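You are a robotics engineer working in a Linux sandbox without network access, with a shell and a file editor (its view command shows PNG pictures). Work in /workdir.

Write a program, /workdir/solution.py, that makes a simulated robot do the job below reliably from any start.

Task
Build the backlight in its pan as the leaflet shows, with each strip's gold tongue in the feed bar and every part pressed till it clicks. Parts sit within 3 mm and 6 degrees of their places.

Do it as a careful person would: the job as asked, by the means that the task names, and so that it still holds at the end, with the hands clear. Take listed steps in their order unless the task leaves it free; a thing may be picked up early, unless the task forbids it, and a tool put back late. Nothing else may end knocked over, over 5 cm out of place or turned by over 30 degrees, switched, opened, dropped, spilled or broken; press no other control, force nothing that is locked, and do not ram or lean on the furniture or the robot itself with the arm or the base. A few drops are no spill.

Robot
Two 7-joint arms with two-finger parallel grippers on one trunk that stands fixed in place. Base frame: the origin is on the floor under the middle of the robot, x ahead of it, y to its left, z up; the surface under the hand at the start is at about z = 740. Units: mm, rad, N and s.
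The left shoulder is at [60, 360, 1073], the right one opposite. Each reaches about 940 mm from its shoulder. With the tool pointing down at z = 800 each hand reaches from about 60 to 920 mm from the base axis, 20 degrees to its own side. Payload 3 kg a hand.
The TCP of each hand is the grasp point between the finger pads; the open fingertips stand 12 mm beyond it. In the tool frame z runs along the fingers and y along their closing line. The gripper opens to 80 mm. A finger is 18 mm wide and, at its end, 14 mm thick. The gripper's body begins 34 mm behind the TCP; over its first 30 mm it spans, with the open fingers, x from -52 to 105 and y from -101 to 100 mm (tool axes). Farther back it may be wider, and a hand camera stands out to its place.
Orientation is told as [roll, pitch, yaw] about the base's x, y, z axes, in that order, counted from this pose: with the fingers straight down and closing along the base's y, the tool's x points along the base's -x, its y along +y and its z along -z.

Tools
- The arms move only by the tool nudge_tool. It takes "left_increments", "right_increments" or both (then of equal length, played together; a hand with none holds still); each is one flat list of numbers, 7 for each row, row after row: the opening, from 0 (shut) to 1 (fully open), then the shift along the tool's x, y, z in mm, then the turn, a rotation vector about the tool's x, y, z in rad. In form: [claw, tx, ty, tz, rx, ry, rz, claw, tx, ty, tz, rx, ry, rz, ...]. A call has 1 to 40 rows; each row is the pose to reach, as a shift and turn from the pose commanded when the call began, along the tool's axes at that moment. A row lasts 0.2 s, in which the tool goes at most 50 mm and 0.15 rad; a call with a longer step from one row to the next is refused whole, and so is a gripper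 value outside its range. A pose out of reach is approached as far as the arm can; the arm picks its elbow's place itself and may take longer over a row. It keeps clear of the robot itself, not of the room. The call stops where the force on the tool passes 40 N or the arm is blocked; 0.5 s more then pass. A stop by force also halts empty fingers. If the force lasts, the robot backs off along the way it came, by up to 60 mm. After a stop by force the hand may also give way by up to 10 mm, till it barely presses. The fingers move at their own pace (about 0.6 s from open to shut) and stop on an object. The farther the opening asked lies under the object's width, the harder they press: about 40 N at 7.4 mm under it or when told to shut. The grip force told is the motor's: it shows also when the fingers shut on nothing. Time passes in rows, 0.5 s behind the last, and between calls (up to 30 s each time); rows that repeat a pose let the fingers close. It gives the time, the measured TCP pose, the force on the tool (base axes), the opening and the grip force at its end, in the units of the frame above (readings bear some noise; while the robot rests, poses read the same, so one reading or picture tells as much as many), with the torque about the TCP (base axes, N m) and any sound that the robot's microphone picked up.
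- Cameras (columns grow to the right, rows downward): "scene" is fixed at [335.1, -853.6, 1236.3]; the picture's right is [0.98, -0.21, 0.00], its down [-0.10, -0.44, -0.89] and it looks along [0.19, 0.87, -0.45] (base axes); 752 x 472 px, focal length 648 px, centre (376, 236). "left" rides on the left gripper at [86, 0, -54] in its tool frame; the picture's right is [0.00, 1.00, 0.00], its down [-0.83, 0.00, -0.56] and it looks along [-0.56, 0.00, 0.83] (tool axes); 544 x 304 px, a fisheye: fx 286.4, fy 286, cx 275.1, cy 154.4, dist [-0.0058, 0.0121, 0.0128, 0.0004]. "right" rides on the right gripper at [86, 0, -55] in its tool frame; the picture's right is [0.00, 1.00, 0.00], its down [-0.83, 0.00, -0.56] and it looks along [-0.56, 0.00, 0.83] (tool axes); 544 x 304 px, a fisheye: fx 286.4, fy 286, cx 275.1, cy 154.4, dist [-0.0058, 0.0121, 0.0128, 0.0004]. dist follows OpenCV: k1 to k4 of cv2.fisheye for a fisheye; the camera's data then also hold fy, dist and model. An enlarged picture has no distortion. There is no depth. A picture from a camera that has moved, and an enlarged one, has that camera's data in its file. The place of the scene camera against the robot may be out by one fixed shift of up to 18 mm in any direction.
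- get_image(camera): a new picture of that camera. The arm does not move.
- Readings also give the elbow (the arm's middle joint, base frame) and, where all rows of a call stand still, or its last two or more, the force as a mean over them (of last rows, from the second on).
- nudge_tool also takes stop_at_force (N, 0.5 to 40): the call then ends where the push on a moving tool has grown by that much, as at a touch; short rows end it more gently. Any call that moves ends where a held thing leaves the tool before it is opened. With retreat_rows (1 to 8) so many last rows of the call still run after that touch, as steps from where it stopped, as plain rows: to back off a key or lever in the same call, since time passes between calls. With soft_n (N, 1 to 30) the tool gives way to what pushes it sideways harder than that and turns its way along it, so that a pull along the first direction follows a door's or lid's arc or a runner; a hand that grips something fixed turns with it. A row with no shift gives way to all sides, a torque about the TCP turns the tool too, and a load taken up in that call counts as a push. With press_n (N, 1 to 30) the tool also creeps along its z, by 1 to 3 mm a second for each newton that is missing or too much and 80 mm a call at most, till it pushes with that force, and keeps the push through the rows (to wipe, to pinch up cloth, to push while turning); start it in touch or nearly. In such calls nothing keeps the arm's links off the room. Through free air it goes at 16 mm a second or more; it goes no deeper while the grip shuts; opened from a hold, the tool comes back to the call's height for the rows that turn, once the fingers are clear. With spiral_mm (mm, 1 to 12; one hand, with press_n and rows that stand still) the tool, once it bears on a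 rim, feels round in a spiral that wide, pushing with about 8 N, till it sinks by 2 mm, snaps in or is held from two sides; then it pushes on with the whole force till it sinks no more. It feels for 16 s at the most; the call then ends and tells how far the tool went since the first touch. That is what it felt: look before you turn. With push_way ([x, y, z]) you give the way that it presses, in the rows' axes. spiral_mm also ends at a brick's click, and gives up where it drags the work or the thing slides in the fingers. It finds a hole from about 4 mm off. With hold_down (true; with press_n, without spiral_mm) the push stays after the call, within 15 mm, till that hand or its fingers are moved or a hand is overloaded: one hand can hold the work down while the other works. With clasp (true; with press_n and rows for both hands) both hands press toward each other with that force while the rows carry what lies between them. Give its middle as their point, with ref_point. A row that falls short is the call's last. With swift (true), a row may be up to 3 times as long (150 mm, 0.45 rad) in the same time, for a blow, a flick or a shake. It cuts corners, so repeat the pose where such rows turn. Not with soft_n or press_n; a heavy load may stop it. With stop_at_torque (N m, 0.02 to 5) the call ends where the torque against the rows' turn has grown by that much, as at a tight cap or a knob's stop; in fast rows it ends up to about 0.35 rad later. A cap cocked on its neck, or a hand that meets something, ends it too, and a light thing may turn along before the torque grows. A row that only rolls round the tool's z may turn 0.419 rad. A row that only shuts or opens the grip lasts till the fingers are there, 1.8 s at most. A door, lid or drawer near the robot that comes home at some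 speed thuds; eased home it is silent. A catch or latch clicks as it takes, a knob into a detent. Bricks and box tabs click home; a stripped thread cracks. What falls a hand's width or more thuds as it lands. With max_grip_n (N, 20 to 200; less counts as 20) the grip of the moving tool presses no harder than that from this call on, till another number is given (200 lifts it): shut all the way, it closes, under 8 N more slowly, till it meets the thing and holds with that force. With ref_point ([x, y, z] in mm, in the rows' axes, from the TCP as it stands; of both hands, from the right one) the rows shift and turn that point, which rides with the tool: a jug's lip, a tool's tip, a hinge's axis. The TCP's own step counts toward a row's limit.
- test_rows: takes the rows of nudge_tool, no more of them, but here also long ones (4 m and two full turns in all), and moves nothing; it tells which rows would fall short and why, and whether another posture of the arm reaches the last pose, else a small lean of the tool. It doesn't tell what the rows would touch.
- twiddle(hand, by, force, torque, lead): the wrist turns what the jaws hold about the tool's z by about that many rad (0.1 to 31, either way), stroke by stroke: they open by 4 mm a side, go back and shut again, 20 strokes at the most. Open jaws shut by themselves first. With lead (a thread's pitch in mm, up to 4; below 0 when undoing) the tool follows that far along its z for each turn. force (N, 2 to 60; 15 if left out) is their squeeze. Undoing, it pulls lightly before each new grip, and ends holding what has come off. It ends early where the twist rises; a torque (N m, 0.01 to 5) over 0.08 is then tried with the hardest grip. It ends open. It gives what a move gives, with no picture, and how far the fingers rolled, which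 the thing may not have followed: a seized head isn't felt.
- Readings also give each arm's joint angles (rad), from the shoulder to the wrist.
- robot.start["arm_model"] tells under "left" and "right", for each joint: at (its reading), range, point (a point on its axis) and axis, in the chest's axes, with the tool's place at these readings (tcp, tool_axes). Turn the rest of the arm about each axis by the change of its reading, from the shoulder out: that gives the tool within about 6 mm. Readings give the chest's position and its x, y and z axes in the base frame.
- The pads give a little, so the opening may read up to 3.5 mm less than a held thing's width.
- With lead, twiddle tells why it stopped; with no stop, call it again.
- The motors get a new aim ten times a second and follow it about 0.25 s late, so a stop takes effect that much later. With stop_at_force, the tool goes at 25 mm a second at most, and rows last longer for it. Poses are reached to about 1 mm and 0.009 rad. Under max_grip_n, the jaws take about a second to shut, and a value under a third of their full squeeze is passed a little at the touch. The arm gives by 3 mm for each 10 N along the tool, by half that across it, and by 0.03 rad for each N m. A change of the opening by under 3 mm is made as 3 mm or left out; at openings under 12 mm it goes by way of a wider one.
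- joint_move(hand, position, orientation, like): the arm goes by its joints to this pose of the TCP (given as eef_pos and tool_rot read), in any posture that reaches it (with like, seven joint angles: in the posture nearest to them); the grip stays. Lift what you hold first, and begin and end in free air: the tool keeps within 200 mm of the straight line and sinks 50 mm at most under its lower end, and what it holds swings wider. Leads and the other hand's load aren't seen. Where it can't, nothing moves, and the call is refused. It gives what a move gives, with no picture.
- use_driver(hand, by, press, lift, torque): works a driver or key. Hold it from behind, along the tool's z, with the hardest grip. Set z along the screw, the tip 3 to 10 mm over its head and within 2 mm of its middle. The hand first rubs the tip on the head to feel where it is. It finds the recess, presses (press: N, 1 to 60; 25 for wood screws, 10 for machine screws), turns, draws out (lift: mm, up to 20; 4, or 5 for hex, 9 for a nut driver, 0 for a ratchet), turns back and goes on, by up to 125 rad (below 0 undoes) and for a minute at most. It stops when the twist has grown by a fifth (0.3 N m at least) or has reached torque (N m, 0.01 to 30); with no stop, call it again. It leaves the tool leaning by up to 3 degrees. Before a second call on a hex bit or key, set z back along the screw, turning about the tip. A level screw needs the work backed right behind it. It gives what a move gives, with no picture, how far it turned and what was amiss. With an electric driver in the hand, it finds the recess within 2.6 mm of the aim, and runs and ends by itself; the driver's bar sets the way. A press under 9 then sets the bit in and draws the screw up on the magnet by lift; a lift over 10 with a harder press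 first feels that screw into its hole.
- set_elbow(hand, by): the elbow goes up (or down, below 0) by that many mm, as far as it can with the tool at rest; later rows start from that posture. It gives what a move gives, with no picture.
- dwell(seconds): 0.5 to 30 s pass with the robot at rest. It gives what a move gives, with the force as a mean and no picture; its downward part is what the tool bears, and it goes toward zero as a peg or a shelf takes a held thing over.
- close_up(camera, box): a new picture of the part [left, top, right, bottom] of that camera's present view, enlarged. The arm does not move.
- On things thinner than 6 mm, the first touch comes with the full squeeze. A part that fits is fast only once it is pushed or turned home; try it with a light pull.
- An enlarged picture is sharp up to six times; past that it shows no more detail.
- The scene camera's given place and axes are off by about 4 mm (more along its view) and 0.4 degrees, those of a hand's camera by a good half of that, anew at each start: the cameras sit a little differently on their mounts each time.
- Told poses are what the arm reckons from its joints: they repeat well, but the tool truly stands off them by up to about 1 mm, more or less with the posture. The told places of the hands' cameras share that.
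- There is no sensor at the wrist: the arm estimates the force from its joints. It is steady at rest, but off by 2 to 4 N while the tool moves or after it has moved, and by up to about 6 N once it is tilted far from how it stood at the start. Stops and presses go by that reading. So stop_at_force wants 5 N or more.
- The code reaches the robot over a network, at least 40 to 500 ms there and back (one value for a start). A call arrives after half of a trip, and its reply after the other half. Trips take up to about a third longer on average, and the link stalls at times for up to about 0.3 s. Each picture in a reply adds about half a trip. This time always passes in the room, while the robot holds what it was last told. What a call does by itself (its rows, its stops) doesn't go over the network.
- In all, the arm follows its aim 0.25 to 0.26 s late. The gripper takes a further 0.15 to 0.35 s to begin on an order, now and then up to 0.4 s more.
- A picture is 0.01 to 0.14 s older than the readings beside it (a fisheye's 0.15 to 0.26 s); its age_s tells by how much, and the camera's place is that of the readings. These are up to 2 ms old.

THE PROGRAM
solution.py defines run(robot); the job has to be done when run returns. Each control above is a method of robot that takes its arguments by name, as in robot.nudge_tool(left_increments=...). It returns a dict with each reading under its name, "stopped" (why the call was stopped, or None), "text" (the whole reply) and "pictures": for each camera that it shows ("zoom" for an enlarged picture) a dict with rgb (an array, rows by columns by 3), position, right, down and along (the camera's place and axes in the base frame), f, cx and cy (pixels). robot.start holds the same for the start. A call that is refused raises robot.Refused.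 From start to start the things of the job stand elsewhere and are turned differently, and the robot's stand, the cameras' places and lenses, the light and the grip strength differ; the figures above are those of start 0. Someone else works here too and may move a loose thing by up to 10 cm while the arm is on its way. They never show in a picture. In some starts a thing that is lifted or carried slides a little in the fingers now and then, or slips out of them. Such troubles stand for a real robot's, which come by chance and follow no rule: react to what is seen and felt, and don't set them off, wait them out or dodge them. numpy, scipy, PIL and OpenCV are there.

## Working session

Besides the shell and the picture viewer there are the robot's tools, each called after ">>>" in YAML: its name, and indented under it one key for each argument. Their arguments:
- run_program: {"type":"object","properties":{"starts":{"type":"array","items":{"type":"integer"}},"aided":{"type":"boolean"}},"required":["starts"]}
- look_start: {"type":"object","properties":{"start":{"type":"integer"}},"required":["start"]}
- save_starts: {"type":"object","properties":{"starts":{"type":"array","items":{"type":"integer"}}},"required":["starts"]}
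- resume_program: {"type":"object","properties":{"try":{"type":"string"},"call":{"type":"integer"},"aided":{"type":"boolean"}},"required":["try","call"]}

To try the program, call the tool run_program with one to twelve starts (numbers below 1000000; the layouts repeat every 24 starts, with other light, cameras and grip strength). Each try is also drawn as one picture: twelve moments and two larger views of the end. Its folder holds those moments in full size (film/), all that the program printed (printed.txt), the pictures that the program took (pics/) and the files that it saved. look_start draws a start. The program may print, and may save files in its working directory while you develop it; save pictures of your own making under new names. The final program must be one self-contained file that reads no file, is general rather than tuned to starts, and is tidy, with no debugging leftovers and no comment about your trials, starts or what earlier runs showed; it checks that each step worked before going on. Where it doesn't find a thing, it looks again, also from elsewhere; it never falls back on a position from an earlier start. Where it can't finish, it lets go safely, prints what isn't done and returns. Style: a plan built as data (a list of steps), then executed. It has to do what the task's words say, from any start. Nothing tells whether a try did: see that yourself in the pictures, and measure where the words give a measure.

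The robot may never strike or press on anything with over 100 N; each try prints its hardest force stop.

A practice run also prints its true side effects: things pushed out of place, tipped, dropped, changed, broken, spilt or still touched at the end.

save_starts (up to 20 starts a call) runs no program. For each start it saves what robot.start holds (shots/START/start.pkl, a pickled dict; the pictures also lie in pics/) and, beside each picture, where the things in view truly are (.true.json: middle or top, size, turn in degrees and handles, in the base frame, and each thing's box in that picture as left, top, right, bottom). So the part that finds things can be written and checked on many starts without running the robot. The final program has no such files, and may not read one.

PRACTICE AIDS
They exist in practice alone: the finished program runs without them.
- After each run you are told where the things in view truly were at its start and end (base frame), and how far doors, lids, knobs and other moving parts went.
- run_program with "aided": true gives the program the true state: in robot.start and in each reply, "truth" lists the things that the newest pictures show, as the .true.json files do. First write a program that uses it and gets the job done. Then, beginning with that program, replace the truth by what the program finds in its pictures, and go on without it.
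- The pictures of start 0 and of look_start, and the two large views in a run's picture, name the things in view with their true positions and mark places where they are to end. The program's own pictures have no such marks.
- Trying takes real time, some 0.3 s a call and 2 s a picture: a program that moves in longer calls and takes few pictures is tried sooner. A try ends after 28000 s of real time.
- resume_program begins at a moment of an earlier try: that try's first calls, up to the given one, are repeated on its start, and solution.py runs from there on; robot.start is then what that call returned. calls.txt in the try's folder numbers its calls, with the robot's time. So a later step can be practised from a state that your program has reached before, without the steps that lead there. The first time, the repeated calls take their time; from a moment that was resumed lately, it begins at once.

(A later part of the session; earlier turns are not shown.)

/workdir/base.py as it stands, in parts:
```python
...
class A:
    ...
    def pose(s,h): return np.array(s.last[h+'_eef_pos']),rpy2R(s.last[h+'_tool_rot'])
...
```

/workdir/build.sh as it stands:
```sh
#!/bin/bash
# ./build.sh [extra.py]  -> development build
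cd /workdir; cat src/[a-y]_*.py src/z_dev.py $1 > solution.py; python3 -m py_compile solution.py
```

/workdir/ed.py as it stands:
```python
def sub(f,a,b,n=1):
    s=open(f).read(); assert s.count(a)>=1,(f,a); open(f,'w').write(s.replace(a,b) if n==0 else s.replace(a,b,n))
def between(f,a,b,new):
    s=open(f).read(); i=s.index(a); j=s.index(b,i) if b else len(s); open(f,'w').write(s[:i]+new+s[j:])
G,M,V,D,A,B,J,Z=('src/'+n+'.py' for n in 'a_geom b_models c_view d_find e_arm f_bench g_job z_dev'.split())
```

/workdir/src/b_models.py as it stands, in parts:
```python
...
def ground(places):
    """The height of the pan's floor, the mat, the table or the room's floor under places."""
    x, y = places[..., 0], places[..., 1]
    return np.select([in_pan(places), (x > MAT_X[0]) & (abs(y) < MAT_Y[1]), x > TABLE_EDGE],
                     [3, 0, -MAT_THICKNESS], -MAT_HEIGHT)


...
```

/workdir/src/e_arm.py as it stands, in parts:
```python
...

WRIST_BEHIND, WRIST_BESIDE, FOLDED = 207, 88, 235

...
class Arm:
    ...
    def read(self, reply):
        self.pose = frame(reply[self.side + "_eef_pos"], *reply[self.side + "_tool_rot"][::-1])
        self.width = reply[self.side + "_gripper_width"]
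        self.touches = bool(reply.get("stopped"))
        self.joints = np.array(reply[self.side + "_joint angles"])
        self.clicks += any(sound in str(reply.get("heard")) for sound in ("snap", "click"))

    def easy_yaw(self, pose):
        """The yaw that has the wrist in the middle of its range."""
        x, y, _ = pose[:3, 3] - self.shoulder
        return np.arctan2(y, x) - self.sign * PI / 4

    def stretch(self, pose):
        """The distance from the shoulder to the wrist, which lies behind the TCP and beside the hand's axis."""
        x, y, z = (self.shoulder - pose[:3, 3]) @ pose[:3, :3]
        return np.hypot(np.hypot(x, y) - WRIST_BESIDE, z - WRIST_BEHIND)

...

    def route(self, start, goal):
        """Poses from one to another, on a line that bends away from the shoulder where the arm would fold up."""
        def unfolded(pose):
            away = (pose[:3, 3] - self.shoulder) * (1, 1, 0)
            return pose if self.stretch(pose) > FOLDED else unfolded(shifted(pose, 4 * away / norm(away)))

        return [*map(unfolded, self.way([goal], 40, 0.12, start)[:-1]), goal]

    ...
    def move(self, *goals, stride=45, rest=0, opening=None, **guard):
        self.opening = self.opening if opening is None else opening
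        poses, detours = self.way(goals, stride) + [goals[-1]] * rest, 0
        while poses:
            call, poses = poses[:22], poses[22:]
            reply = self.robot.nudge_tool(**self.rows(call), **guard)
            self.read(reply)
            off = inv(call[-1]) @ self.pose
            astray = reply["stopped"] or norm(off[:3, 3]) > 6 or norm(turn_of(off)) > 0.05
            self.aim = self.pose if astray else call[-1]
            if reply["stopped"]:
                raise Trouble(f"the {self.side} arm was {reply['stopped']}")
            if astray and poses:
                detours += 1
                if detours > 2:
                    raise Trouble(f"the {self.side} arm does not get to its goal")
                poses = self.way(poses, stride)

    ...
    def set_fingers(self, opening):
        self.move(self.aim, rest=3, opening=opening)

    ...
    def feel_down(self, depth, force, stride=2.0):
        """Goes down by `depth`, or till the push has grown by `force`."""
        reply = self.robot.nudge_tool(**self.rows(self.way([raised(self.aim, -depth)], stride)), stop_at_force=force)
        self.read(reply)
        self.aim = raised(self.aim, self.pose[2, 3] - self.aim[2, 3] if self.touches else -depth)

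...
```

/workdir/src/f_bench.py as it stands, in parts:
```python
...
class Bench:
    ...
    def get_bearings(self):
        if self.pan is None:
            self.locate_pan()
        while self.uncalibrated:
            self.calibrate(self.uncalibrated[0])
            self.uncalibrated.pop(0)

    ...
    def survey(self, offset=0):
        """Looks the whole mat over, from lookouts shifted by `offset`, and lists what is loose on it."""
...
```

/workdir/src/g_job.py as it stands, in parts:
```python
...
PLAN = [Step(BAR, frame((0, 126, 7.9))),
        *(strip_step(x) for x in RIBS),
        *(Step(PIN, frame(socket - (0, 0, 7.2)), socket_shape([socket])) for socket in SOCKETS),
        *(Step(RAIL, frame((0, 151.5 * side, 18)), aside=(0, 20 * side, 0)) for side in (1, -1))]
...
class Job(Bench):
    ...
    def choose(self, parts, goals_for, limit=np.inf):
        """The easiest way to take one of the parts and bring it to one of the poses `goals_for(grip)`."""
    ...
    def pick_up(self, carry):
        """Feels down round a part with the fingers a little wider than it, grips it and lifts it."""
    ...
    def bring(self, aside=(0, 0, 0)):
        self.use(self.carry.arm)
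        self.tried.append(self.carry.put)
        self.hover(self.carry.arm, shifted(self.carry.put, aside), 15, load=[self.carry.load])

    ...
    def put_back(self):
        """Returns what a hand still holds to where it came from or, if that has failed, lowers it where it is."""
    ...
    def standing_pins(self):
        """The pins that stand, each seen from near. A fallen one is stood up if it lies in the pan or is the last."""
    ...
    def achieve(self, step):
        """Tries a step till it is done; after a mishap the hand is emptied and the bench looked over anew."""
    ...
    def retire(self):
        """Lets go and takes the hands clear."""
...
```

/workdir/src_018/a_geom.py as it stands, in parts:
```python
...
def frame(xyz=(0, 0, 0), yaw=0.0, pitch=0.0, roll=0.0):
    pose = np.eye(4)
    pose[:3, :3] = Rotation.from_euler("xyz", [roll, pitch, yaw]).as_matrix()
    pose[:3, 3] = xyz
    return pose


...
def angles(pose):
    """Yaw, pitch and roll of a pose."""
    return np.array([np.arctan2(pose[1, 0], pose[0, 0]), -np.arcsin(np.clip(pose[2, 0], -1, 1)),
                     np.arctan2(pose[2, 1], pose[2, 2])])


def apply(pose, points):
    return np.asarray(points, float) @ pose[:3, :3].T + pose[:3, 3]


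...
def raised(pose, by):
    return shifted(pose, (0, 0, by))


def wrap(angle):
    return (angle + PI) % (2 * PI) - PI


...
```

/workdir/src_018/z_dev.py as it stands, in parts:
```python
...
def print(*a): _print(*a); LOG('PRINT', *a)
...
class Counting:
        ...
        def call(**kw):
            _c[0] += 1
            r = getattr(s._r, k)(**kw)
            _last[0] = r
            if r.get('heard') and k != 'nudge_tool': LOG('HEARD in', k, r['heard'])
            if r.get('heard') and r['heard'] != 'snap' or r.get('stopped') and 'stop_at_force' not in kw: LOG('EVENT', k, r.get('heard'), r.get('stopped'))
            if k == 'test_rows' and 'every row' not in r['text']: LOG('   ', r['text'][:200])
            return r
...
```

```bash
cd /workdir && export OMP_NUM_THREADS=1 OPENBLAS_NUM_THREADS=1; python3 - <<'E'
from ed import *
between(A,'    def stretch(self, pose):','    def route(','''    def posture(self, pose):
        """The distance from the shoulder to the wrist and the wrist's bend, with the elbow on top."""
        x, y, z = (self.shoulder - pose[:3, 3]) @ pose[:3, :3]
        out, up = np.hypot(x, y) - WRIST_BESIDE, z - WRIST_BEHIND
        stretch = np.hypot(out, up)
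        corner = np.arccos(np.clip((FOREARM ** 2 + stretch ** 2 - UPPER_ARM ** 2) / (2 * FOREARM * stretch), -1, 1))
        return stretch, 1.36 - corner - np.arctan2(up, out)

    def strain(self, pose):
        """A cost that grows as the arm nears full stretch, full fold, the other arm or the end of its wrist's range."""
        (stretch, bend), wrist = self.posture(pose), apply(pose, (0, 0, WRIST_BEHIND))
        across = norm((wrist - self.shoulder * (1, -1, 1))[:2])
        roll = abs(wrap(angles(pose)[0] - self.easy_yaw(pose)))
        excess = [(stretch - 612) / 45, (FOLDED + 15 - stretch) / 22, (-0.35 - bend) / 0.07, (290 - across) / 45,
                  (-self.sign * wrist[1] - 50) / 130, (roll - 2.2) / 0.25]
        return (np.maximum(excess, 0) ** 2).sum()

''')
sub(A,'self.stretch(pose) > FOLDED','self.posture(pose)[0] > FOLDED')
sub(A,'WRIST_BEHIND, WRIST_BESIDE, FOLDED = 207, 88, 235','UPPER_ARM, FOREARM, WRIST_BESIDE, WRIST_BEHIND = 327, 393, 88, 207\nFOLDED = 235  # how near to the shoulder the wrist may come')
sub(A,'''        self.joints = np.array(''','''        self.fell_short = "out of reach" in reply.get("text", "")
        self.joints = np.array(''')
sub(A,'self.aim = self.pose if astray else call[-1]','self.aim = self.pose if astray or self.fell_short else call[-1]')
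sub(A,'''        self.aim = raised(self.aim, self.pose[2, 3] - self.aim[2, 3] if self.touches else -depth)''',
'''        self.aim = raised(self.aim, (self.pose - self.aim)[2, 3] if self.touches or self.fell_short else -depth)''')
E
python3 t10.py 020_141 2>&1 | grep -v "pan \|survey" | sed 's/  */ /g' | cut -c1-130 | sed -n '10,26p'; cat x_pins.py
```

```text
 option 0.69 right [ 0. 20.5] [-157.5 -103. 20.8 1.57 -0. ] [ 0. -5. 25.3 0. -0. ]
 option 0.61 left [ 0. 20.5] [-198. 105.5 20.8 0. -0. ] [-48. 75. 25.3 0. -0. ]
 option 26.63 right [-6.7 11.7] [-144.8 -28.5 13.2 -2.74 0. ] [-145. 245. 13.2 1.57 0. ]
 relay 1.7
 option 36.36 left [-6.7 14.88] [-219.9 -224.83 1.2 -0.22 0. ] [-160. -260.5 13.2 -1.57 0. ]
 relay 1.5
 option 11.34 right [-9.31 15.54] [-223.44 -133.92 3.81 3.12 0.85] [-171.62 -80.96 21.79 0. -0.47]
0.5
 option 50.92 left [-6.69 11.27] [-183.63 -194.71 13.3 -1.88 0. ] [-160. -260.5 13.3 -1.57 0. ]
 relay 1.8
 option 26.07 left [-6.7 16.2] [ -0.5 -75.81 16.2 -0.04 0. ] [-145. -260.5 13.2 -1.57 0. ]
 relay 1.6
 option 108.32 left [-3.67 8.15] [ 50. -67. 16.1 0.79 0. ] [-145. -265. 13.3 -1.57 0. ]
 relay 1.9
 option 64.63 left [-6.7 11.7] [-104.6 -100. 13.2 -1.57 -0. ] [-145. -265. 13.2 -1.57 0. ]
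 relay 1.7
 option 33.46 left [-6.7 11.7] [-175. 240. 13.2 0.46 -0. ] [-130. 275. 13.2 -1.57 -0. ]

def _run(robot):
    job = Job(robot, PLAN)
    rng = np.random.default_rng(int(robot.start['pictures']['scene']['rgb'].sum()) % 1000)
    job.get_bearings(); job.survey()
    pins = job.standing_pins()
    ru = Job.right_up
    def right_up(self):
        use = rng.random() < 0.5
        LOG('  ARC', use)
        if use: ru(self); LOG('  arc', six(inv(self.carry.put) @ self.carry.arm.pose), _last[0][self.carry.arm.side + '_ft_force'])
        a = self.carry.arm; a.look(apply(a.pose, (0, 0, -14)), 25)
    Job.right_up = right_up
    # topple up to three pins by letting them fall
    for pin in pins[:len(pins) - 2]:
        try:
            c = job.choose([pin], lambda grip: [pin.pose])
            job.pick_up(c)
            job.carry = None
            c.arm.move(raised(c.pick, 8) @ frame(pitch=rng.choice([-.22, .22])), stride=8, rest=1)
            c.arm.set_fingers(20); c.arm.move(raised(c.arm.aim, 30))
        except Trouble as t: print('prep', t); job.put_back()
    job.tried = []
    job.survey()
    for step in PLAN[5:10]:
        if not job.achieve(step): break
    job.retire()
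```

```bash
cd /workdir && for f in runs/01[678]*/log.txt runs/020*/log.txt; do sed 's/[][]/ /g' $f | awk -v f=${f:5:12} '$3=="pin" && NF==10 && $9<0.9 && $10>0.75 && !n++ {printf "%s(%d,%d,%.0f) ", f,$4,$5,$6}'; done | sed 's/_start/_/g; s/\/l*o*//g'; cat > x_pins.py <<'E'

def _run(robot):
    job = Job(robot, PLAN)
    rng = np.random.default_rng(int(robot.start['pictures']['scene']['rgb'].sum()) % 1000)
    job.get_bearings(); job.survey()
    pins = job.standing_pins()
    for pin in pins[:len(pins) - 2]:
        try:
            obstacles = job.obstacles(but=pin)
            for _ in range(200):
                p = pin.pose[:3, 3] + np.r_[rng.uniform(-80, 80, 2), 0]; q = apply(inv(job.pan), p)
                if ground(q) == 0 and q[0] > -180 and abs(q[1]) < 285 and norm((obstacles - p)[:, :2], axis=1).min() > 14: break
            c = job.choose([pin], lambda grip: [frame(p, -angles(grip)[0] + t) for t in (0, 1, -1)])
            job.pick_up(c); job.bring()
            job.carry = None; pin.pose = c.goal
            c.arm.move(raised(c.put, 4) @ frame(pitch=rng.choice([-.22, .22])), stride=8, rest=1)
            c.arm.set_fingers(20); c.arm.move(raised(c.arm.aim, 30))
        except Exception as t: print('prep', repr(t)); job.put_back()
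    job.tried = []
    job.survey()
    for step in PLAN[5:]:
        if not job.achieve(step): break
    job.retire()
E
./build.sh x_pins.py
```

```text
016_28(-119,-4,7) 016_32(-116,-120,7) 016_34(-155,-32,7) 016_35(-173,277,7) 016_37(-132,-285,22) 016_43(-48,-81,20) 016_50(-136,-53,23) 016_72(-180,-204,16) 017_0(-185,-198,8) 017_10(-144,-28,6) 017_13(-215,-224,-6) 017_18(-173,-10,6) 017_2(-219,-134,-6) 017_21(-125,-264,6) 017_23(-143,49,6) 017_3(-110,-103,6) 017_8(-153,-15,6) 017_9(-148,-145,6) 018_106(-145,-28,6) 018_107(-147,104,6) 018_109(-216,-225,-6) 018_119(-147,-267,6) 018_96(-186,-198,8) 018_98(-220,-134,-6) 020_127(-136,9,6) 020_137(-106,-208,6) 020_142(-111,-224,6) 
```

>>> run_program:
  starts: [2,3,8,18,21,9,11,19,12,1]

```text
start 2: the program ran to its end; ended at 1760 s after 836 calls; force stops 1, the hardest at 40 N; side effects: bl pin4 on the floor; picture: runs/022_start2/film.png
truly, at the start (base frame, mm): green feed bar middle [319.0, 40.0, 769.0], turned 0.0 degrees; short light strip middle [489.0, 104.0, 768.0], turned 0.0 degrees; short light strip middle [489.0, 150.0, 768.0], turned -180.0 degrees; short light strip middle [489.0, 196.0, 768.0], turned 0.0 degrees; short light strip middle [489.0, -284.0, 768.0], turned -180.0 degrees; white support pin middle [288.0, -9.0, 763.0], turned -94.0 degrees; white support pin middle [359.0, -244.0, 763.0], turned -108.0 degrees; white support pin middle [375.0, -360.0, 763.0], turned 87.0 degrees; white support pin middle [350.0, -144.0, 763.0], turned 156.0 degrees; white support pin middle [266.0, -224.0, 746.0], turned 88.0 degrees; black end rail middle [487.0, -332.0, 758.0], turned -90.0 degrees; black end rail middle [565.0, -369.0, 758.0], turned 94.0 degrees;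 backlight leaflet middle [732.0, -90.0, 885.0], turned -90.0 degrees; backlight pan middle [485.0, -90.0, 765.0], turned -90.0 degrees; screen care caddy middle [502.0, 335.0, 755.0], turned -90.0 degrees; green job board middle [557.0, -90.0, 752.0], turned -90.0 degrees
truly, at the end (base frame, mm): green feed bar middle [319.0, 40.0, 769.0], turned 0.0 degrees; short light strip middle [489.0, 104.0, 768.0], turned 0.0 degrees; short light strip middle [489.0, 150.0, 768.0], turned -180.0 degrees; short light strip middle [489.0, 196.0, 768.0], turned 0.0 degrees; short light strip middle [489.0, -284.0, 768.0], turned -180.0 degrees; white support pin middle [533.0, -15.0, 768.0], turned -79.0 degrees; white support pin middle [437.0, -15.0, 768.0], turned -129.0 degrees; white support pin middle [533.0, -175.0, 768.0], turned 73.0 degrees; white support pin middle [485.0, -95.0, 768.0], turned 128.0 degrees; white support pin middle [255.0, -88.0, 7.0], turned -159.0 degrees; black end rail middle [487.0, -332.0, 758.0], turned -90.0 degrees; black end rail middle [565.0, -369.0, 758.0], turned 94.0 degrees; blue screen spray middle [322.0, -440.0, 795.0], turned -90.0 degrees; yellow swab tube middle [318.0, -498.0, 780.0], turned -90.0 degrees; red screen brush middle [318.0, 322.0, 785.0], turned -90.0 degrees; grey replacement remote middle [387.0, 555.0, 749.0], turned 2.0 degrees
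support pin at (0, -5) of the pan: the left arm does not get to its goal
support pin at (-48, 75) of the pan: the left arm does not get to its goal
support pin at (-48, 75) of the pan: the right arm was stopped in row 2 (right hand): the force on the tool passed its limit at 40 N (the readings are from after the stop); the commanded pose is now the measured one
support pin at (-48, -85) of the pan: the right arm was stopped in row 22 (right hand): the held thing left the tool; the commanded pose is now the measured one
support pin at (-48, -85) of the pan: no support pin is to be seen
support pin at (-48, -85) of the pan: no support pin is to be seen
support pin at (-48, -85) of the pan: no support pin is to be seen
support pin at (-48, -85) of the pan: no support pin is to be seen
support pin at (-48, -85) of the pan: no support pin is to be seen
seated 4 real 1920 cpu 168

start 3: the program ran to its end; ended at 1084 s after 551 calls; force stops 0; side effects: none; picture: runs/022_start3/film.png
truly, at the start (base frame, mm): green feed bar middle [319.0, 140.0, 769.0], turned 0.0 degrees; short light strip middle [489.0, 204.0, 768.0], turned 0.0 degrees; short light strip middle [489.0, 250.0, 768.0], turned 180.0 degrees; short light strip middle [489.0, 296.0, 768.0], turned 0.0 degrees; short light strip middle [489.0, -184.0, 768.0], turned 180.0 degrees; white support pin middle [358.0, 142.0, 763.0], turned -28.0 degrees; white support pin middle [334.0, 8.0, 763.0], turned -63.0 degrees; white support pin middle [345.0, -33.0, 763.0], turned 90.0 degrees; white support pin middle [292.0, -53.0, 763.0], turned 176.0 degrees; white support pin middle [364.0, -95.0, 763.0], turned -89.0 degrees; black end rail middle [487.0, -232.0, 758.0], turned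 -90.0 degrees; black end rail middle [487.0, -278.0, 758.0], turned -90.0 degrees; backlight leaflet middle [732.0, 10.0, 885.0], turned -90.0 degrees; screen care caddy middle [502.0, 435.0, 755.0], turned -90.0 degrees; orange dust blower middle [632.0, -355.0, 792.0], turned -90.0 degrees; red screen brush middle [318.0, 422.0, 785.0], turned -90.0 degrees
truly, at the end (base frame, mm): green feed bar middle [319.0, 140.0, 769.0], turned 0.0 degrees; short light strip middle [489.0, 204.0, 768.0], turned 0.0 degrees; short light strip middle [489.0, 250.0, 768.0], turned 180.0 degrees; short light strip middle [489.0, 296.0, 768.0], turned 0.0 degrees; short light strip middle [490.0, -183.0, 768.0], turned -178.0 degrees; white support pin middle [437.0, -75.0, 768.0], turned 123.0 degrees; white support pin middle [533.0, 85.0, 768.0], turned -79.0 degrees; white support pin middle [485.0, 5.0, 768.0], turned 99.0 degrees; white support pin middle [533.0, -75.0, 768.0], turned 176.0 degrees; white support pin middle [437.0, 85.0, 768.0], turned -77.0 degrees; black end rail middle [485.0, 161.0, 776.0], turned -90.0 degrees; black end rail middle [485.0, -142.0, 776.0], turned -90.0 degrees; red screen brush middle [318.0, 422.0, 785.0], turned -90.0 degrees; yellow swab tube middle [318.0, -398.0, 780.0], turned -90.0 degrees; blue screen spray middle [322.0, -340.0, 795.0], turned -90.0 degrees; green polish jar middle [322.0, 362.0, 769.0], turned -90.0 degrees
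end rail at (0, 152) of the pan: the right arm was stopped in row 6 (right hand): the force on the tool changed by as much as was asked; the commanded pose now lies on the row's line, as far along as the tool got
seated 7 real 1104 cpu 64

start 8: the program ran to its end; ended at 1368 s after 660 calls; force stops 1, the hardest at 42 N; side effects: none; picture: runs/022_start8/film.png
truly, at the start (base frame, mm): green feed bar middle [319.0, 90.0, 769.0], turned 0.0 degrees; short light strip middle [489.0, 154.0, 768.0], turned 0.0 degrees; short light strip middle [489.0, 200.0, 768.0], turned 180.0 degrees; short light strip middle [489.0, 246.0, 768.0], turned 0.0 degrees; short light strip middle [489.0, -234.0, 768.0], turned 180.0 degrees; white support pin middle [341.0, -54.0, 763.0], turned -9.0 degrees; white support pin middle [326.0, -196.0, 763.0], turned 31.0 degrees; white support pin middle [363.0, -129.0, 763.0], turned -18.0 degrees; white support pin middle [285.0, -178.0, 763.0], turned 58.0 degrees; white support pin middle [362.0, -158.0, 763.0], turned -87.0 degrees; black end rail middle [487.0, -282.0, 758.0], turned -90.0 degrees; black end rail middle [487.0, -328.0, 758.0], turned -90.0 degrees; orange dust blower middle [632.0, -405.0, 792.0], turned -90.0 degrees; backlight leaflet middle [732.0, -40.0, 885.0], turned -90.0 degrees; screen care caddy middle [502.0, 385.0, 755.0], turned -90.0 degrees; green job board middle [557.0, -40.0, 752.0], turned -90.0 degrees
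truly, at the end (base frame, mm): green feed bar middle [319.0, 90.0, 769.0], turned 0.0 degrees; short light strip middle [489.0, 154.0, 768.0], turned 0.0 degrees; short light strip middle [489.0, 200.0, 768.0], turned -180.0 degrees; short light strip middle [489.0, 246.0, 768.0], turned 0.0 degrees; short light strip middle [489.0, -234.0, 768.0], turned -180.0 degrees; white support pin middle [436.0, 34.0, 768.0], turned 110.0 degrees; white support pin middle [532.0, 35.0, 768.0], turned -43.0 degrees; white support pin middle [485.0, -45.0, 768.0], turned 31.0 degrees; white support pin middle [534.0, -125.0, 768.0], turned 59.0 degrees; white support pin middle [438.0, -126.0, 768.0], turned 99.0 degrees; black end rail middle [484.0, 111.0, 776.0], turned -89.0 degrees; black end rail middle [487.0, -192.0, 776.0], turned 91.0 degrees; yellow swab tube middle [318.0, -448.0, 780.0], turned -90.0 degrees; blue screen spray middle [322.0, -390.0, 795.0], turned -90.0 degrees; red screen brush middle [318.0, 372.0, 785.0], turned -90.0 degrees; purple screen cloth middle [463.0, -450.0, 759.0], its own corners [[395.0, -359.0, 759.0], [468.0, -442.0, 741.0], [516.0, -496.0, 741.0], [491.0, -347.0, 740.0]], 24% lying open
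prep Trouble('the support pin is no longer where it was seen')
support pin at (-48, 75) of the pan: the right arm was stopped in row 11 (right hand): the held thing left the tool; the commanded pose is now the measured one
end rail at (0, -152) of the pan: the right arm was stopped in row 2 (right hand): the force on the tool passed its limit at 42 N (the readings are from after the stop); the commanded pose is now the measured one
seated 7 real 1440 cpu 74

start 18: the program ran to its end; ended at 1320 s after 685 calls; force stops 0; side effects: bl pin3 on the floor; picture: runs/022_start18/film.png
truly, at the start (base frame, mm): green feed bar middle [319.0, 140.0, 769.0], turned 0.0 degrees; short light strip middle [489.0, 204.0, 768.0], turned 0.0 degrees; short light strip middle [489.0, 250.0, 768.0], turned 180.0 degrees; short light strip middle [489.0, 296.0, 768.0], turned 0.0 degrees; short light strip middle [489.0, -184.0, 768.0], turned 180.0 degrees; white support pin middle [319.0, 7.0, 763.0], turned -4.0 degrees; white support pin middle [342.0, -103.0, 763.0], turned -137.0 degrees; white support pin middle [319.0, -249.0, 763.0], turned 68.0 degrees; white support pin middle [371.0, -253.0, 763.0], turned -162.0 degrees; white support pin middle [304.0, -75.0, 763.0], turned 130.0 degrees; black end rail middle [487.0, -232.0, 758.0], turned -90.0 degrees; black end rail middle [487.0, -278.0, 758.0], turned -90.0 degrees; backlight leaflet middle [732.0, 10.0, 885.0], turned -90.0 degrees; green polish jar middle [322.0, 362.0, 769.0], turned -90.0 degrees; screen care caddy middle [502.0, 435.0, 755.0], turned -90.0 degrees; red screen brush middle [318.0, 422.0, 785.0], turned -90.0 degrees
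truly, at the end (base frame, mm): green feed bar middle [319.0, 140.0, 769.0], turned 0.0 degrees; short light strip middle [489.0, 204.0, 768.0], turned 0.0 degrees; short light strip middle [489.0, 250.0, 768.0], turned 180.0 degrees; short light strip middle [489.0, 296.0, 768.0], turned 0.0 degrees; short light strip middle [489.0, -184.0, 768.0], turned 180.0 degrees; white support pin middle [533.0, 85.0, 768.0], turned -48.0 degrees; white support pin middle [437.0, 85.0, 768.0], turned -135.0 degrees; white support pin middle [485.0, 5.0, 768.0], turned 153.0 degrees; white support pin middle [195.0, -249.0, 7.0], turned -159.0 degrees; white support pin middle [533.0, -75.0, 768.0], turned 115.0 degrees; black end rail middle [487.0, -232.0, 758.0], turned -90.0 degrees; black end rail middle [487.0, -278.0, 758.0], turned -90.0 degrees; red screen brush middle [318.0, 422.0, 785.0], turned -90.0 degrees; yellow swab tube middle [318.0, -398.0, 780.0], turned -90.0 degrees; blue screen spray middle [322.0, -340.0, 795.0], turned -90.0 degrees; green polish jar middle [322.0, 362.0, 769.0], turned -90.0 degrees
support pin at (-48, -85) of the pan: no support pin is to be seen
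support pin at (-48, -85) of the pan: no support pin is to be seen
support pin at (-48, -85) of the pan: no support pin is to be seen
support pin at (-48, -85) of the pan: no support pin is to be seen
support pin at (-48, -85) of the pan: no support pin is to be seen
support pin at (-48, -85) of the pan: no support pin is to be seen
seated 4 real 1497 cpu 129

start 21: the program ran to its end; ended at 1012 s after 534 calls; force stops 1, the hardest at 40 N; side effects: none; picture: runs/022_start21/film.png
truly, at the start (base frame, mm): green feed bar middle [319.0, 140.0, 769.0], turned 0.0 degrees; short light strip middle [489.0, 204.0, 768.0], turned 0.0 degrees; short light strip middle [489.0, 250.0, 768.0], turned 180.0 degrees; short light strip middle [489.0, 296.0, 768.0], turned 0.0 degrees; short light strip middle [489.0, -184.0, 768.0], turned 180.0 degrees; white support pin middle [287.0, 116.0, 763.0], turned -25.0 degrees; white support pin middle [352.0, -259.0, 763.0], turned 22.0 degrees; white support pin middle [284.0, 76.0, 763.0], turned 84.0 degrees; white support pin middle [328.0, -93.0, 763.0], turned 107.0 degrees; white support pin middle [287.0, -47.0, 763.0], turned -174.0 degrees; black end rail middle [487.0, -232.0, 758.0], turned -90.0 degrees; black end rail middle [487.0, -278.0, 758.0], turned -90.0 degrees; backlight leaflet middle [732.0, 10.0, 885.0], turned -90.0 degrees; orange dust blower middle [632.0, -355.0, 792.0], turned -90.0 degrees; screen care caddy middle [502.0, 435.0, 755.0], turned -90.0 degrees; caddy leaflet middle [747.0, 540.0, 873.0], turned -90.0 degrees
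truly, at the end (base frame, mm): green feed bar middle [319.0, 140.0, 769.0], turned 0.0 degrees; short light strip middle [489.0, 204.0, 768.0], turned 0.0 degrees; short light strip middle [489.0, 250.0, 768.0], turned -180.0 degrees; short light strip middle [489.0, 296.0, 768.0], turned 0.0 degrees; short light strip middle [489.0, -184.0, 768.0], turned 180.0 degrees; white support pin middle [533.0, -75.0, 768.0], turned -25.0 degrees; white support pin middle [437.0, -75.0, 768.0], turned 155.0 degrees; white support pin middle [437.0, 85.0, 768.0], turned 67.0 degrees; white support pin middle [485.0, 5.0, 768.0], turned -172.0 degrees; white support pin middle [533.0, 85.0, 768.0], turned -173.0 degrees; black end rail middle [485.0, 162.0, 776.0], turned -90.0 degrees; black end rail middle [485.0, -141.0, 776.0], turned 90.0 degrees; yellow swab tube middle [318.0, -398.0, 780.0], turned -90.0 degrees; blue screen spray middle [322.0, -340.0, 795.0], turned -90.0 degrees; green polish jar middle [322.0, 362.0, 769.0], turned -90.0 degrees; purple screen cloth middle [463.0, -400.0, 759.0], its own corners [[395.0, -309.0, 759.0], [468.0, -392.0, 741.0], [516.0, -446.0, 741.0], [491.0, -297.0, 740.0]], 24% lying open
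seated 7 real 1110 cpu 58

start 9: the program ran to its end; ended at 1004 s after 505 calls; force stops 0; side effects: none; picture: runs/022_start9/film.png
truly, at the start (base frame, mm): green feed bar middle [519.0, 190.0, 769.0], turned 0.0 degrees; short light strip middle [689.0, 254.0, 768.0], turned 0.0 degrees; short light strip middle [689.0, 300.0, 768.0], turned -180.0 degrees; short light strip middle [689.0, 346.0, 768.0], turned 0.0 degrees; short light strip middle [689.0, -134.0, 768.0], turned -180.0 degrees; white support pin middle [554.0, -37.0, 763.0], turned 97.0 degrees; white support pin middle [546.0, -83.0, 763.0], turned -39.0 degrees; white support pin middle [488.0, 25.0, 763.0], turned -128.0 degrees; white support pin middle [536.0, -188.0, 763.0], turned 77.0 degrees; white support pin middle [565.0, -221.0, 763.0], turned -11.0 degrees; black end rail middle [685.0, -172.0, 758.0], turned 84.0 degrees; black end rail middle [696.0, -228.0, 758.0], turned -94.0 degrees; blue screen spray middle [522.0, -290.0, 795.0], turned -90.0 degrees; yellow swab tube middle [518.0, -348.0, 780.0], turned -90.0 degrees; green polish jar middle [522.0, 412.0, 769.0], turned -90.0 degrees; red screen brush middle [518.0, 472.0, 785.0], turned -90.0 degrees
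truly, at the end (base frame, mm): green feed bar middle [519.0, 190.0, 769.0], turned 0.0 degrees; short light strip middle [689.0, 254.0, 768.0], turned 0.0 degrees; short light strip middle [689.0, 300.0, 768.0], turned -180.0 degrees; short light strip middle [689.0, 346.0, 768.0], turned 0.0 degrees; short light strip middle [689.0, -132.0, 768.0], turned -177.0 degrees; white support pin middle [733.0, 136.0, 768.0], turned 98.0 degrees; white support pin middle [637.0, -25.0, 768.0], turned 152.0 degrees; white support pin middle [733.0, -24.0, 768.0], turned -130.0 degrees; white support pin middle [637.0, 135.0, 768.0], turned 120.0 degrees; white support pin middle [685.0, 55.0, 768.0], turned -25.0 degrees; black end rail middle [685.0, -91.0, 776.0], turned -90.0 degrees; black end rail middle [685.0, 212.0, 776.0], turned -90.0 degrees; red screen brush middle [518.0, 472.0, 785.0], turned -90.0 degrees; green polish jar middle [522.0, 412.0, 769.0], turned -90.0 degrees; yellow swab tube middle [518.0, -348.0, 780.0], turned -90.0 degrees; blue screen spray middle [522.0, -290.0, 795.0], turned -90.0 degrees
seated 7 real 1067 cpu 61

start 11: the program ran to its end; ended at 1412 s after 678 calls; force stops 0; side effects: none; picture: runs/022_start11/film.png
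truly, at the start (base frame, mm): green feed bar middle [519.0, 40.0, 769.0], turned 0.0 degrees; short light strip middle [689.0, 104.0, 768.0], turned 0.0 degrees; short light strip middle [689.0, 150.0, 768.0], turned -180.0 degrees; short light strip middle [689.0, 196.0, 768.0], turned 0.0 degrees; short light strip middle [689.0, -284.0, 768.0], turned -180.0 degrees; white support pin middle [497.0, -153.0, 763.0], turned -30.0 degrees; white support pin middle [550.0, -35.0, 763.0], turned -6.0 degrees; white support pin middle [491.0, -303.0, 763.0], turned -159.0 degrees; white support pin middle [558.0, -108.0, 763.0], turned 172.0 degrees; white support pin middle [516.0, -374.0, 763.0], turned -138.0 degrees; black end rail middle [687.0, -332.0, 758.0], turned -90.0 degrees; black end rail middle [687.0, -378.0, 758.0], turned -90.0 degrees; blue screen spray middle [522.0, -440.0, 795.0], turned -90.0 degrees; red screen brush middle [518.0, 322.0, 785.0], turned -90.0 degrees; green polish jar middle [522.0, 262.0, 769.0], turned -90.0 degrees; screen care caddy middle [702.0, 335.0, 755.0], turned -90.0 degrees
truly, at the end (base frame, mm): green feed bar middle [519.0, 40.0, 769.0], turned 0.0 degrees; short light strip middle [689.0, 104.0, 768.0], turned 0.0 degrees; short light strip middle [689.0, 150.0, 768.0], turned -180.0 degrees; short light strip middle [689.0, 196.0, 768.0], turned 0.0 degrees; short light strip middle [689.0, -284.0, 768.0], turned -180.0 degrees; white support pin middle [732.0, -14.0, 768.0], turned -31.0 degrees; white support pin middle [636.0, -15.0, 768.0], turned 160.0 degrees; white support pin middle [734.0, -174.0, 768.0], turned -143.0 degrees; white support pin middle [685.0, -95.0, 768.0], turned 167.0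 degrees; white support pin middle [638.0, -175.0, 768.0], turned -142.0 degrees; black end rail middle [684.0, 62.0, 776.0], turned -89.0 degrees; black end rail middle [686.0, -241.0, 776.0], turned 90.0 degrees; yellow swab tube middle [518.0, -498.0, 780.0], turned -90.0 degrees; blue screen spray middle [522.0, -440.0, 795.0], turned -90.0 degrees; red screen brush middle [518.0, 322.0, 785.0], turned -90.0 degrees; grey replacement remote middle [587.0, 555.0, 749.0], turned 2.0 degrees
end rail at (0, -152) of the pan: the end rail does not go into its seat
seated 7 real 1521 cpu 69

start 19: the program ran to its end; ended at 909 s after 469 calls; force stops 0; side effects: none; picture: runs/022_start19/film.png
truly, at the start (base frame, mm): green feed bar middle [519.0, 140.0, 769.0], turned 0.0 degrees; short light strip middle [689.0, 204.0, 768.0], turned 0.0 degrees; short light strip middle [689.0, 250.0, 768.0], turned -180.0 degrees; short light strip middle [689.0, 296.0, 768.0], turned 0.0 degrees; short light strip middle [689.0, -184.0, 768.0], turned -180.0 degrees; white support pin middle [507.0, 10.0, 763.0], turned -168.0 degrees; white support pin middle [563.0, 116.0, 763.0], turned 121.0 degrees; white support pin middle [560.0, 60.0, 763.0], turned -173.0 degrees; white support pin middle [536.0, -233.0, 763.0], turned -60.0 degrees; white support pin middle [559.0, -12.0, 763.0], turned -33.0 degrees; black end rail middle [687.0, -232.0, 758.0], turned -90.0 degrees; black end rail middle [687.0, -278.0, 758.0], turned -90.0 degrees; green polish jar middle [522.0, 362.0, 769.0], turned -90.0 degrees; red screen brush middle [518.0, 422.0, 785.0], turned -90.0 degrees; screen care caddy middle [702.0, 435.0, 755.0], turned -90.0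 degrees; backlight pan middle [685.0, 10.0, 765.0], turned -90.0 degrees
truly, at the end (base frame, mm): green feed bar middle [519.0, 140.0, 769.0], turned 0.0 degrees; short light strip middle [689.0, 204.0, 768.0], turned 0.0 degrees; short light strip middle [689.0, 250.0, 768.0], turned -180.0 degrees; short light strip middle [689.0, 296.0, 768.0], turned 0.0 degrees; short light strip middle [689.0, -184.0, 768.0], turned -180.0 degrees; white support pin middle [734.0, 85.0, 768.0], turned -153.0 degrees; white support pin middle [686.0, 5.0, 768.0], turned -27.0 degrees; white support pin middle [638.0, 85.0, 768.0], turned 9.0 degrees; white support pin middle [734.0, -75.0, 768.0], turned -7.0 degrees; white support pin middle [638.0, -75.0, 768.0], turned 152.0 degrees; black end rail middle [686.0, 162.0, 776.0], turned -90.0 degrees; black end rail middle [686.0, -141.0, 776.0], turned -90.0 degrees; red screen brush middle [518.0, 422.0, 785.0], turned -90.0 degrees; yellow swab tube middle [518.0, -398.0, 780.0], turned -90.0 degrees; blue screen spray middle [522.0, -340.0, 795.0], turned -90.0 degrees; green polish jar middle [522.0, 362.0, 769.0], turned -90.0 degrees
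seated 7 real 1003 cpu 68

start 12: the program ran to its end; ended at 1500 s after 717 calls; force stops 0; side effects: bl pin0 on the floor; picture: runs/022_start12/film.png
truly, at the start (base frame, mm): green feed bar middle [369.0, 140.0, 769.0], turned 0.0 degrees; short light strip middle [539.0, 204.0, 768.0], turned 0.0 degrees; short light strip middle [539.0, 250.0, 768.0], turned 180.0 degrees; short light strip middle [539.0, 296.0, 768.0], turned 0.0 degrees; short light strip middle [539.0, -184.0, 768.0], turned 180.0 degrees; white support pin middle [406.0, -104.0, 763.0], turned 84.0 degrees; white support pin middle [382.0, -168.0, 763.0], turned -114.0 degrees; white support pin middle [342.0, -10.0, 763.0], turned 113.0 degrees; white support pin middle [406.0, 30.0, 763.0], turned 9.0 degrees; white support pin middle [377.0, 2.0, 763.0], turned 17.0 degrees; black end rail middle [537.0, -232.0, 758.0], turned -90.0 degrees; black end rail middle [537.0, -278.0, 758.0], turned -90.0 degrees; blue screen spray middle [372.0, -340.0, 795.0], turned -90.0 degrees; backlight pan middle [535.0, 10.0, 765.0], turned -90.0 degrees; green polish jar middle [372.0, 362.0, 769.0], turned -90.0 degrees; purple screen cloth middle [513.0, -400.0, 759.0], its own corners [[445.0, -309.0, 759.0], [518.0, -392.0, 741.0], [566.0, -446.0, 741.0], [541.0, -297.0, 740.0]], 24% lying open
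truly, at the end (base frame, mm): green feed bar middle [369.0, 140.0, 769.0], turned 0.0 degrees; short light strip middle [539.0, 204.0, 768.0], turned 0.0 degrees; short light strip middle [539.0, 250.0, 768.0], turned 180.0 degrees; short light strip middle [539.0, 296.0, 768.0], turned 0.0 degrees; short light strip middle [539.0, -184.0, 768.0], turned 180.0 degrees; white support pin middle [704.0, -262.0, 8.0], turned 151.0 degrees; white support pin middle [583.0, -75.0, 768.0], turned -84.0 degrees; white support pin middle [583.0, 85.0, 768.0], turned 115.0 degrees; white support pin middle [487.0, 85.0, 768.0], turned 170.0 degrees; white support pin middle [535.0, 5.0, 768.0], turned 25.0 degrees; black end rail middle [537.0, -232.0, 758.0], turned -90.0 degrees; black end rail middle [537.0, -278.0, 758.0], turned -90.0 degrees; red screen brush middle [368.0, 422.0, 785.0], turned -90.0 degrees; yellow swab tube middle [368.0, -398.0, 780.0], turned -90.0 degrees; blue screen spray middle [372.0, -340.0, 795.0], turned -90.0 degrees; green polish jar middle [372.0, 362.0, 769.0], turned -90.0 degrees
support pin at (-48, 75) of the pan: the right arm does not get to its goal
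support pin at (-48, -85) of the pan: the support pin is not rightly in the fingers
support pin at (-48, -85) of the pan: no support pin is to be seen
support pin at (-48, -85) of the pan: no support pin is to be seen
support pin at (-48, -85) of the pan: no support pin is to be seen
support pin at (-48, -85) of the pan: no support pin is to be seen
support pin at (-48, -85) of the pan: no support pin is to be seen
seated 4 real 1580 cpu 123

start 1: the program ran to its end; ended at 1063 s after 569 calls; force stops 0; side effects: none; picture: runs/022_start1/film.png
truly, at the start (base frame, mm): green feed bar middle [419.0, -10.0, 769.0], turned 0.0 degrees; short light strip middle [589.0, 54.0, 768.0], turned 0.0 degrees; short light strip middle [589.0, 100.0, 768.0], turned -180.0 degrees; short light strip middle [589.0, 146.0, 768.0], turned 0.0 degrees; short light strip middle [589.0, -334.0, 768.0], turned -180.0 degrees; white support pin middle [440.0, -133.0, 763.0], turned 5.0 degrees; white support pin middle [447.0, -371.0, 763.0], turned -178.0 degrees; white support pin middle [454.0, -232.0, 763.0], turned -103.0 degrees; white support pin middle [385.0, -51.0, 763.0], turned 92.0 degrees; white support pin middle [453.0, -191.0, 763.0], turned -60.0 degrees; black end rail middle [587.0, -382.0, 758.0], turned -90.0 degrees; black end rail middle [587.0, -428.0, 758.0], turned -90.0 degrees; screen care caddy middle [602.0, 285.0, 755.0], turned -90.0 degrees; backlight leaflet middle [832.0, -140.0, 885.0], turned -90.0 degrees; blue screen spray middle [422.0, -490.0, 795.0], turned -90.0 degrees; green polish jar middle [422.0, 212.0, 769.0], turned -90.0 degrees
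truly, at the end (base frame, mm): green feed bar middle [419.0, -10.0, 769.0], turned 0.0 degrees; short light strip middle [589.0, 54.0, 768.0], turned 0.0 degrees; short light strip middle [589.0, 100.0, 768.0], turned -180.0 degrees; short light strip middle [589.0, 146.0, 768.0], turned 0.0 degrees; short light strip middle [589.0, -334.0, 768.0], turned -180.0 degrees; white support pin middle [634.0, -65.0, 768.0], turned 6.0 degrees; white support pin middle [586.0, -145.0, 768.0], turned -102.0 degrees; white support pin middle [538.0, -65.0, 768.0], turned -156.0 degrees; white support pin middle [634.0, -225.0, 768.0], turned 93.0 degrees; white support pin middle [474.0, -207.0, 759.0], turned -88.0 degrees; black end rail middle [587.0, -382.0, 758.0], turned -90.0 degrees; black end rail middle [587.0, -428.0, 758.0], turned -90.0 degrees; blue screen spray middle [422.0, -490.0, 795.0], turned -90.0 degrees; yellow swab tube middle [418.0, -548.0, 780.0], turned -90.0 degrees; grey replacement remote middle [487.0, 505.0, 749.0], turned 2.0 degrees; red screen brush middle [418.0, 272.0, 785.0], turned -90.0 degrees
support pin at (-48, -85) of the pan: the fingers met something on their way down to the support pin
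support pin at (-48, -85) of the pan: the fingers met something on their way down to the support pin
support pin at (-48, -85) of the pan: the fingers met something on their way down to the support pin
support pin at (-48, -85) of the pan: the fingers met something on their way down to the support pin
support pin at (-48, -85) of the pan: the fingers met something on their way down to the support pin
support pin at (-48, -85) of the pan: the fingers met something on their way down to the support pin
seated 4 real 1140 cpu 84
```

```bash
cd /workdir; ls; wc -l src/*; ls runs 2>/dev/null | tail -30; cat lg.sh ctx.sh rails.sh build.sh
```

```text
__pycache__
base.py
build.sh
cal.pkl
cal0.py
cr.py
ctx.sh
dev.py
dims.py
ed.py
lg.sh
p_survey.py
pics
q.py
rails.sh
runs
sh.py
shots
solution.py
src
src_014
src_016
src_017
src_018
start0
stats.py
sweep.py
t1.py
t10.py
t11.py
t12.py
t13.py
t14.py
t15.py
t16.py
t17.py
t18.py
t2.py
t3.py
t4.py
t5.py
t6.py
t7.py
t8.py
t9.py
tt.py
vis.py
x_drop.py
x_flip.py
x_pins.py
x_probe.py
   89 src/a_geom.py
  238 src/b_models.py
  155 src/c_view.py
  263 src/d_find.py
  166 src/e_arm.py
  175 src/f_bench.py
  417 src/g_job.py
    5 src/h_run.py
   39 src/z_dev.py
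 1547 total
018_start96
018_start98
018_start99
019_start0
019_start2
019_start3
019_start9
020_start121
020_start124
020_start126
020_start127
020_start132
020_start135
020_start136
020_start137
020_start139
020_start140
020_start141
020_start142
021_start137
022_start1
022_start11
022_start12
022_start18
022_start19
022_start2
022_start21
022_start3
022_start8
022_start9
#!/bin/bash
# lg.sh run_start from to
sed -n "$2,$3p" runs/${1/_/_start}/log.txt | grep -v "EVENT nudge_tool None stopped" | cut -c1-${4:-150} | sed 's/  */ /g; s/\[ /[/g; s/ \]/]/g; s/ of the pan//; s/-0\. /0 /g; s/-0\.\]/0]/g'
#!/bin/bash
# ctx.sh run nth_print before after
n=$(grep -n PRINT runs/${1/_/_start}/log.txt | sed -n "$2p" | cut -d: -f1)
./lg.sh $1 $((n-$3)) $((n+${4:-0})) ${5:-140} | grep -vE "parked|untangled"
for f in runs/$1*/log.txt; do awk -v f=${f:5:12} '/end rail at.*pan$/{r=1; printf "\n%s ",f} /pin at.*pan$/{r=0} r{gsub(/[\[\]]/," "); if($3=="option") o=$5" "$6; if($3=="pre") printf "%s pre %.1f(%.2f)", o,$4,$10; if($3=="gripped") printf " g %.1f",$5; if($3=="hold") printf " | %s h %.1f,%.1f", $1,$4,$6; if($3=="pan") printf " p %.1f",$4; if($3=="down") printf " d %.1f@%.1f",$4,$5; if($3=="press") printf " P%.1f",$5}' $f; done | cut -c1-230
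#!/bin/bash
# ./build.sh [extra.py]  -> development build
cd /workdir; cat src/[a-y]_*.py src/z_dev.py $1 > solution.py; python3 -m py_compile solution.py
```

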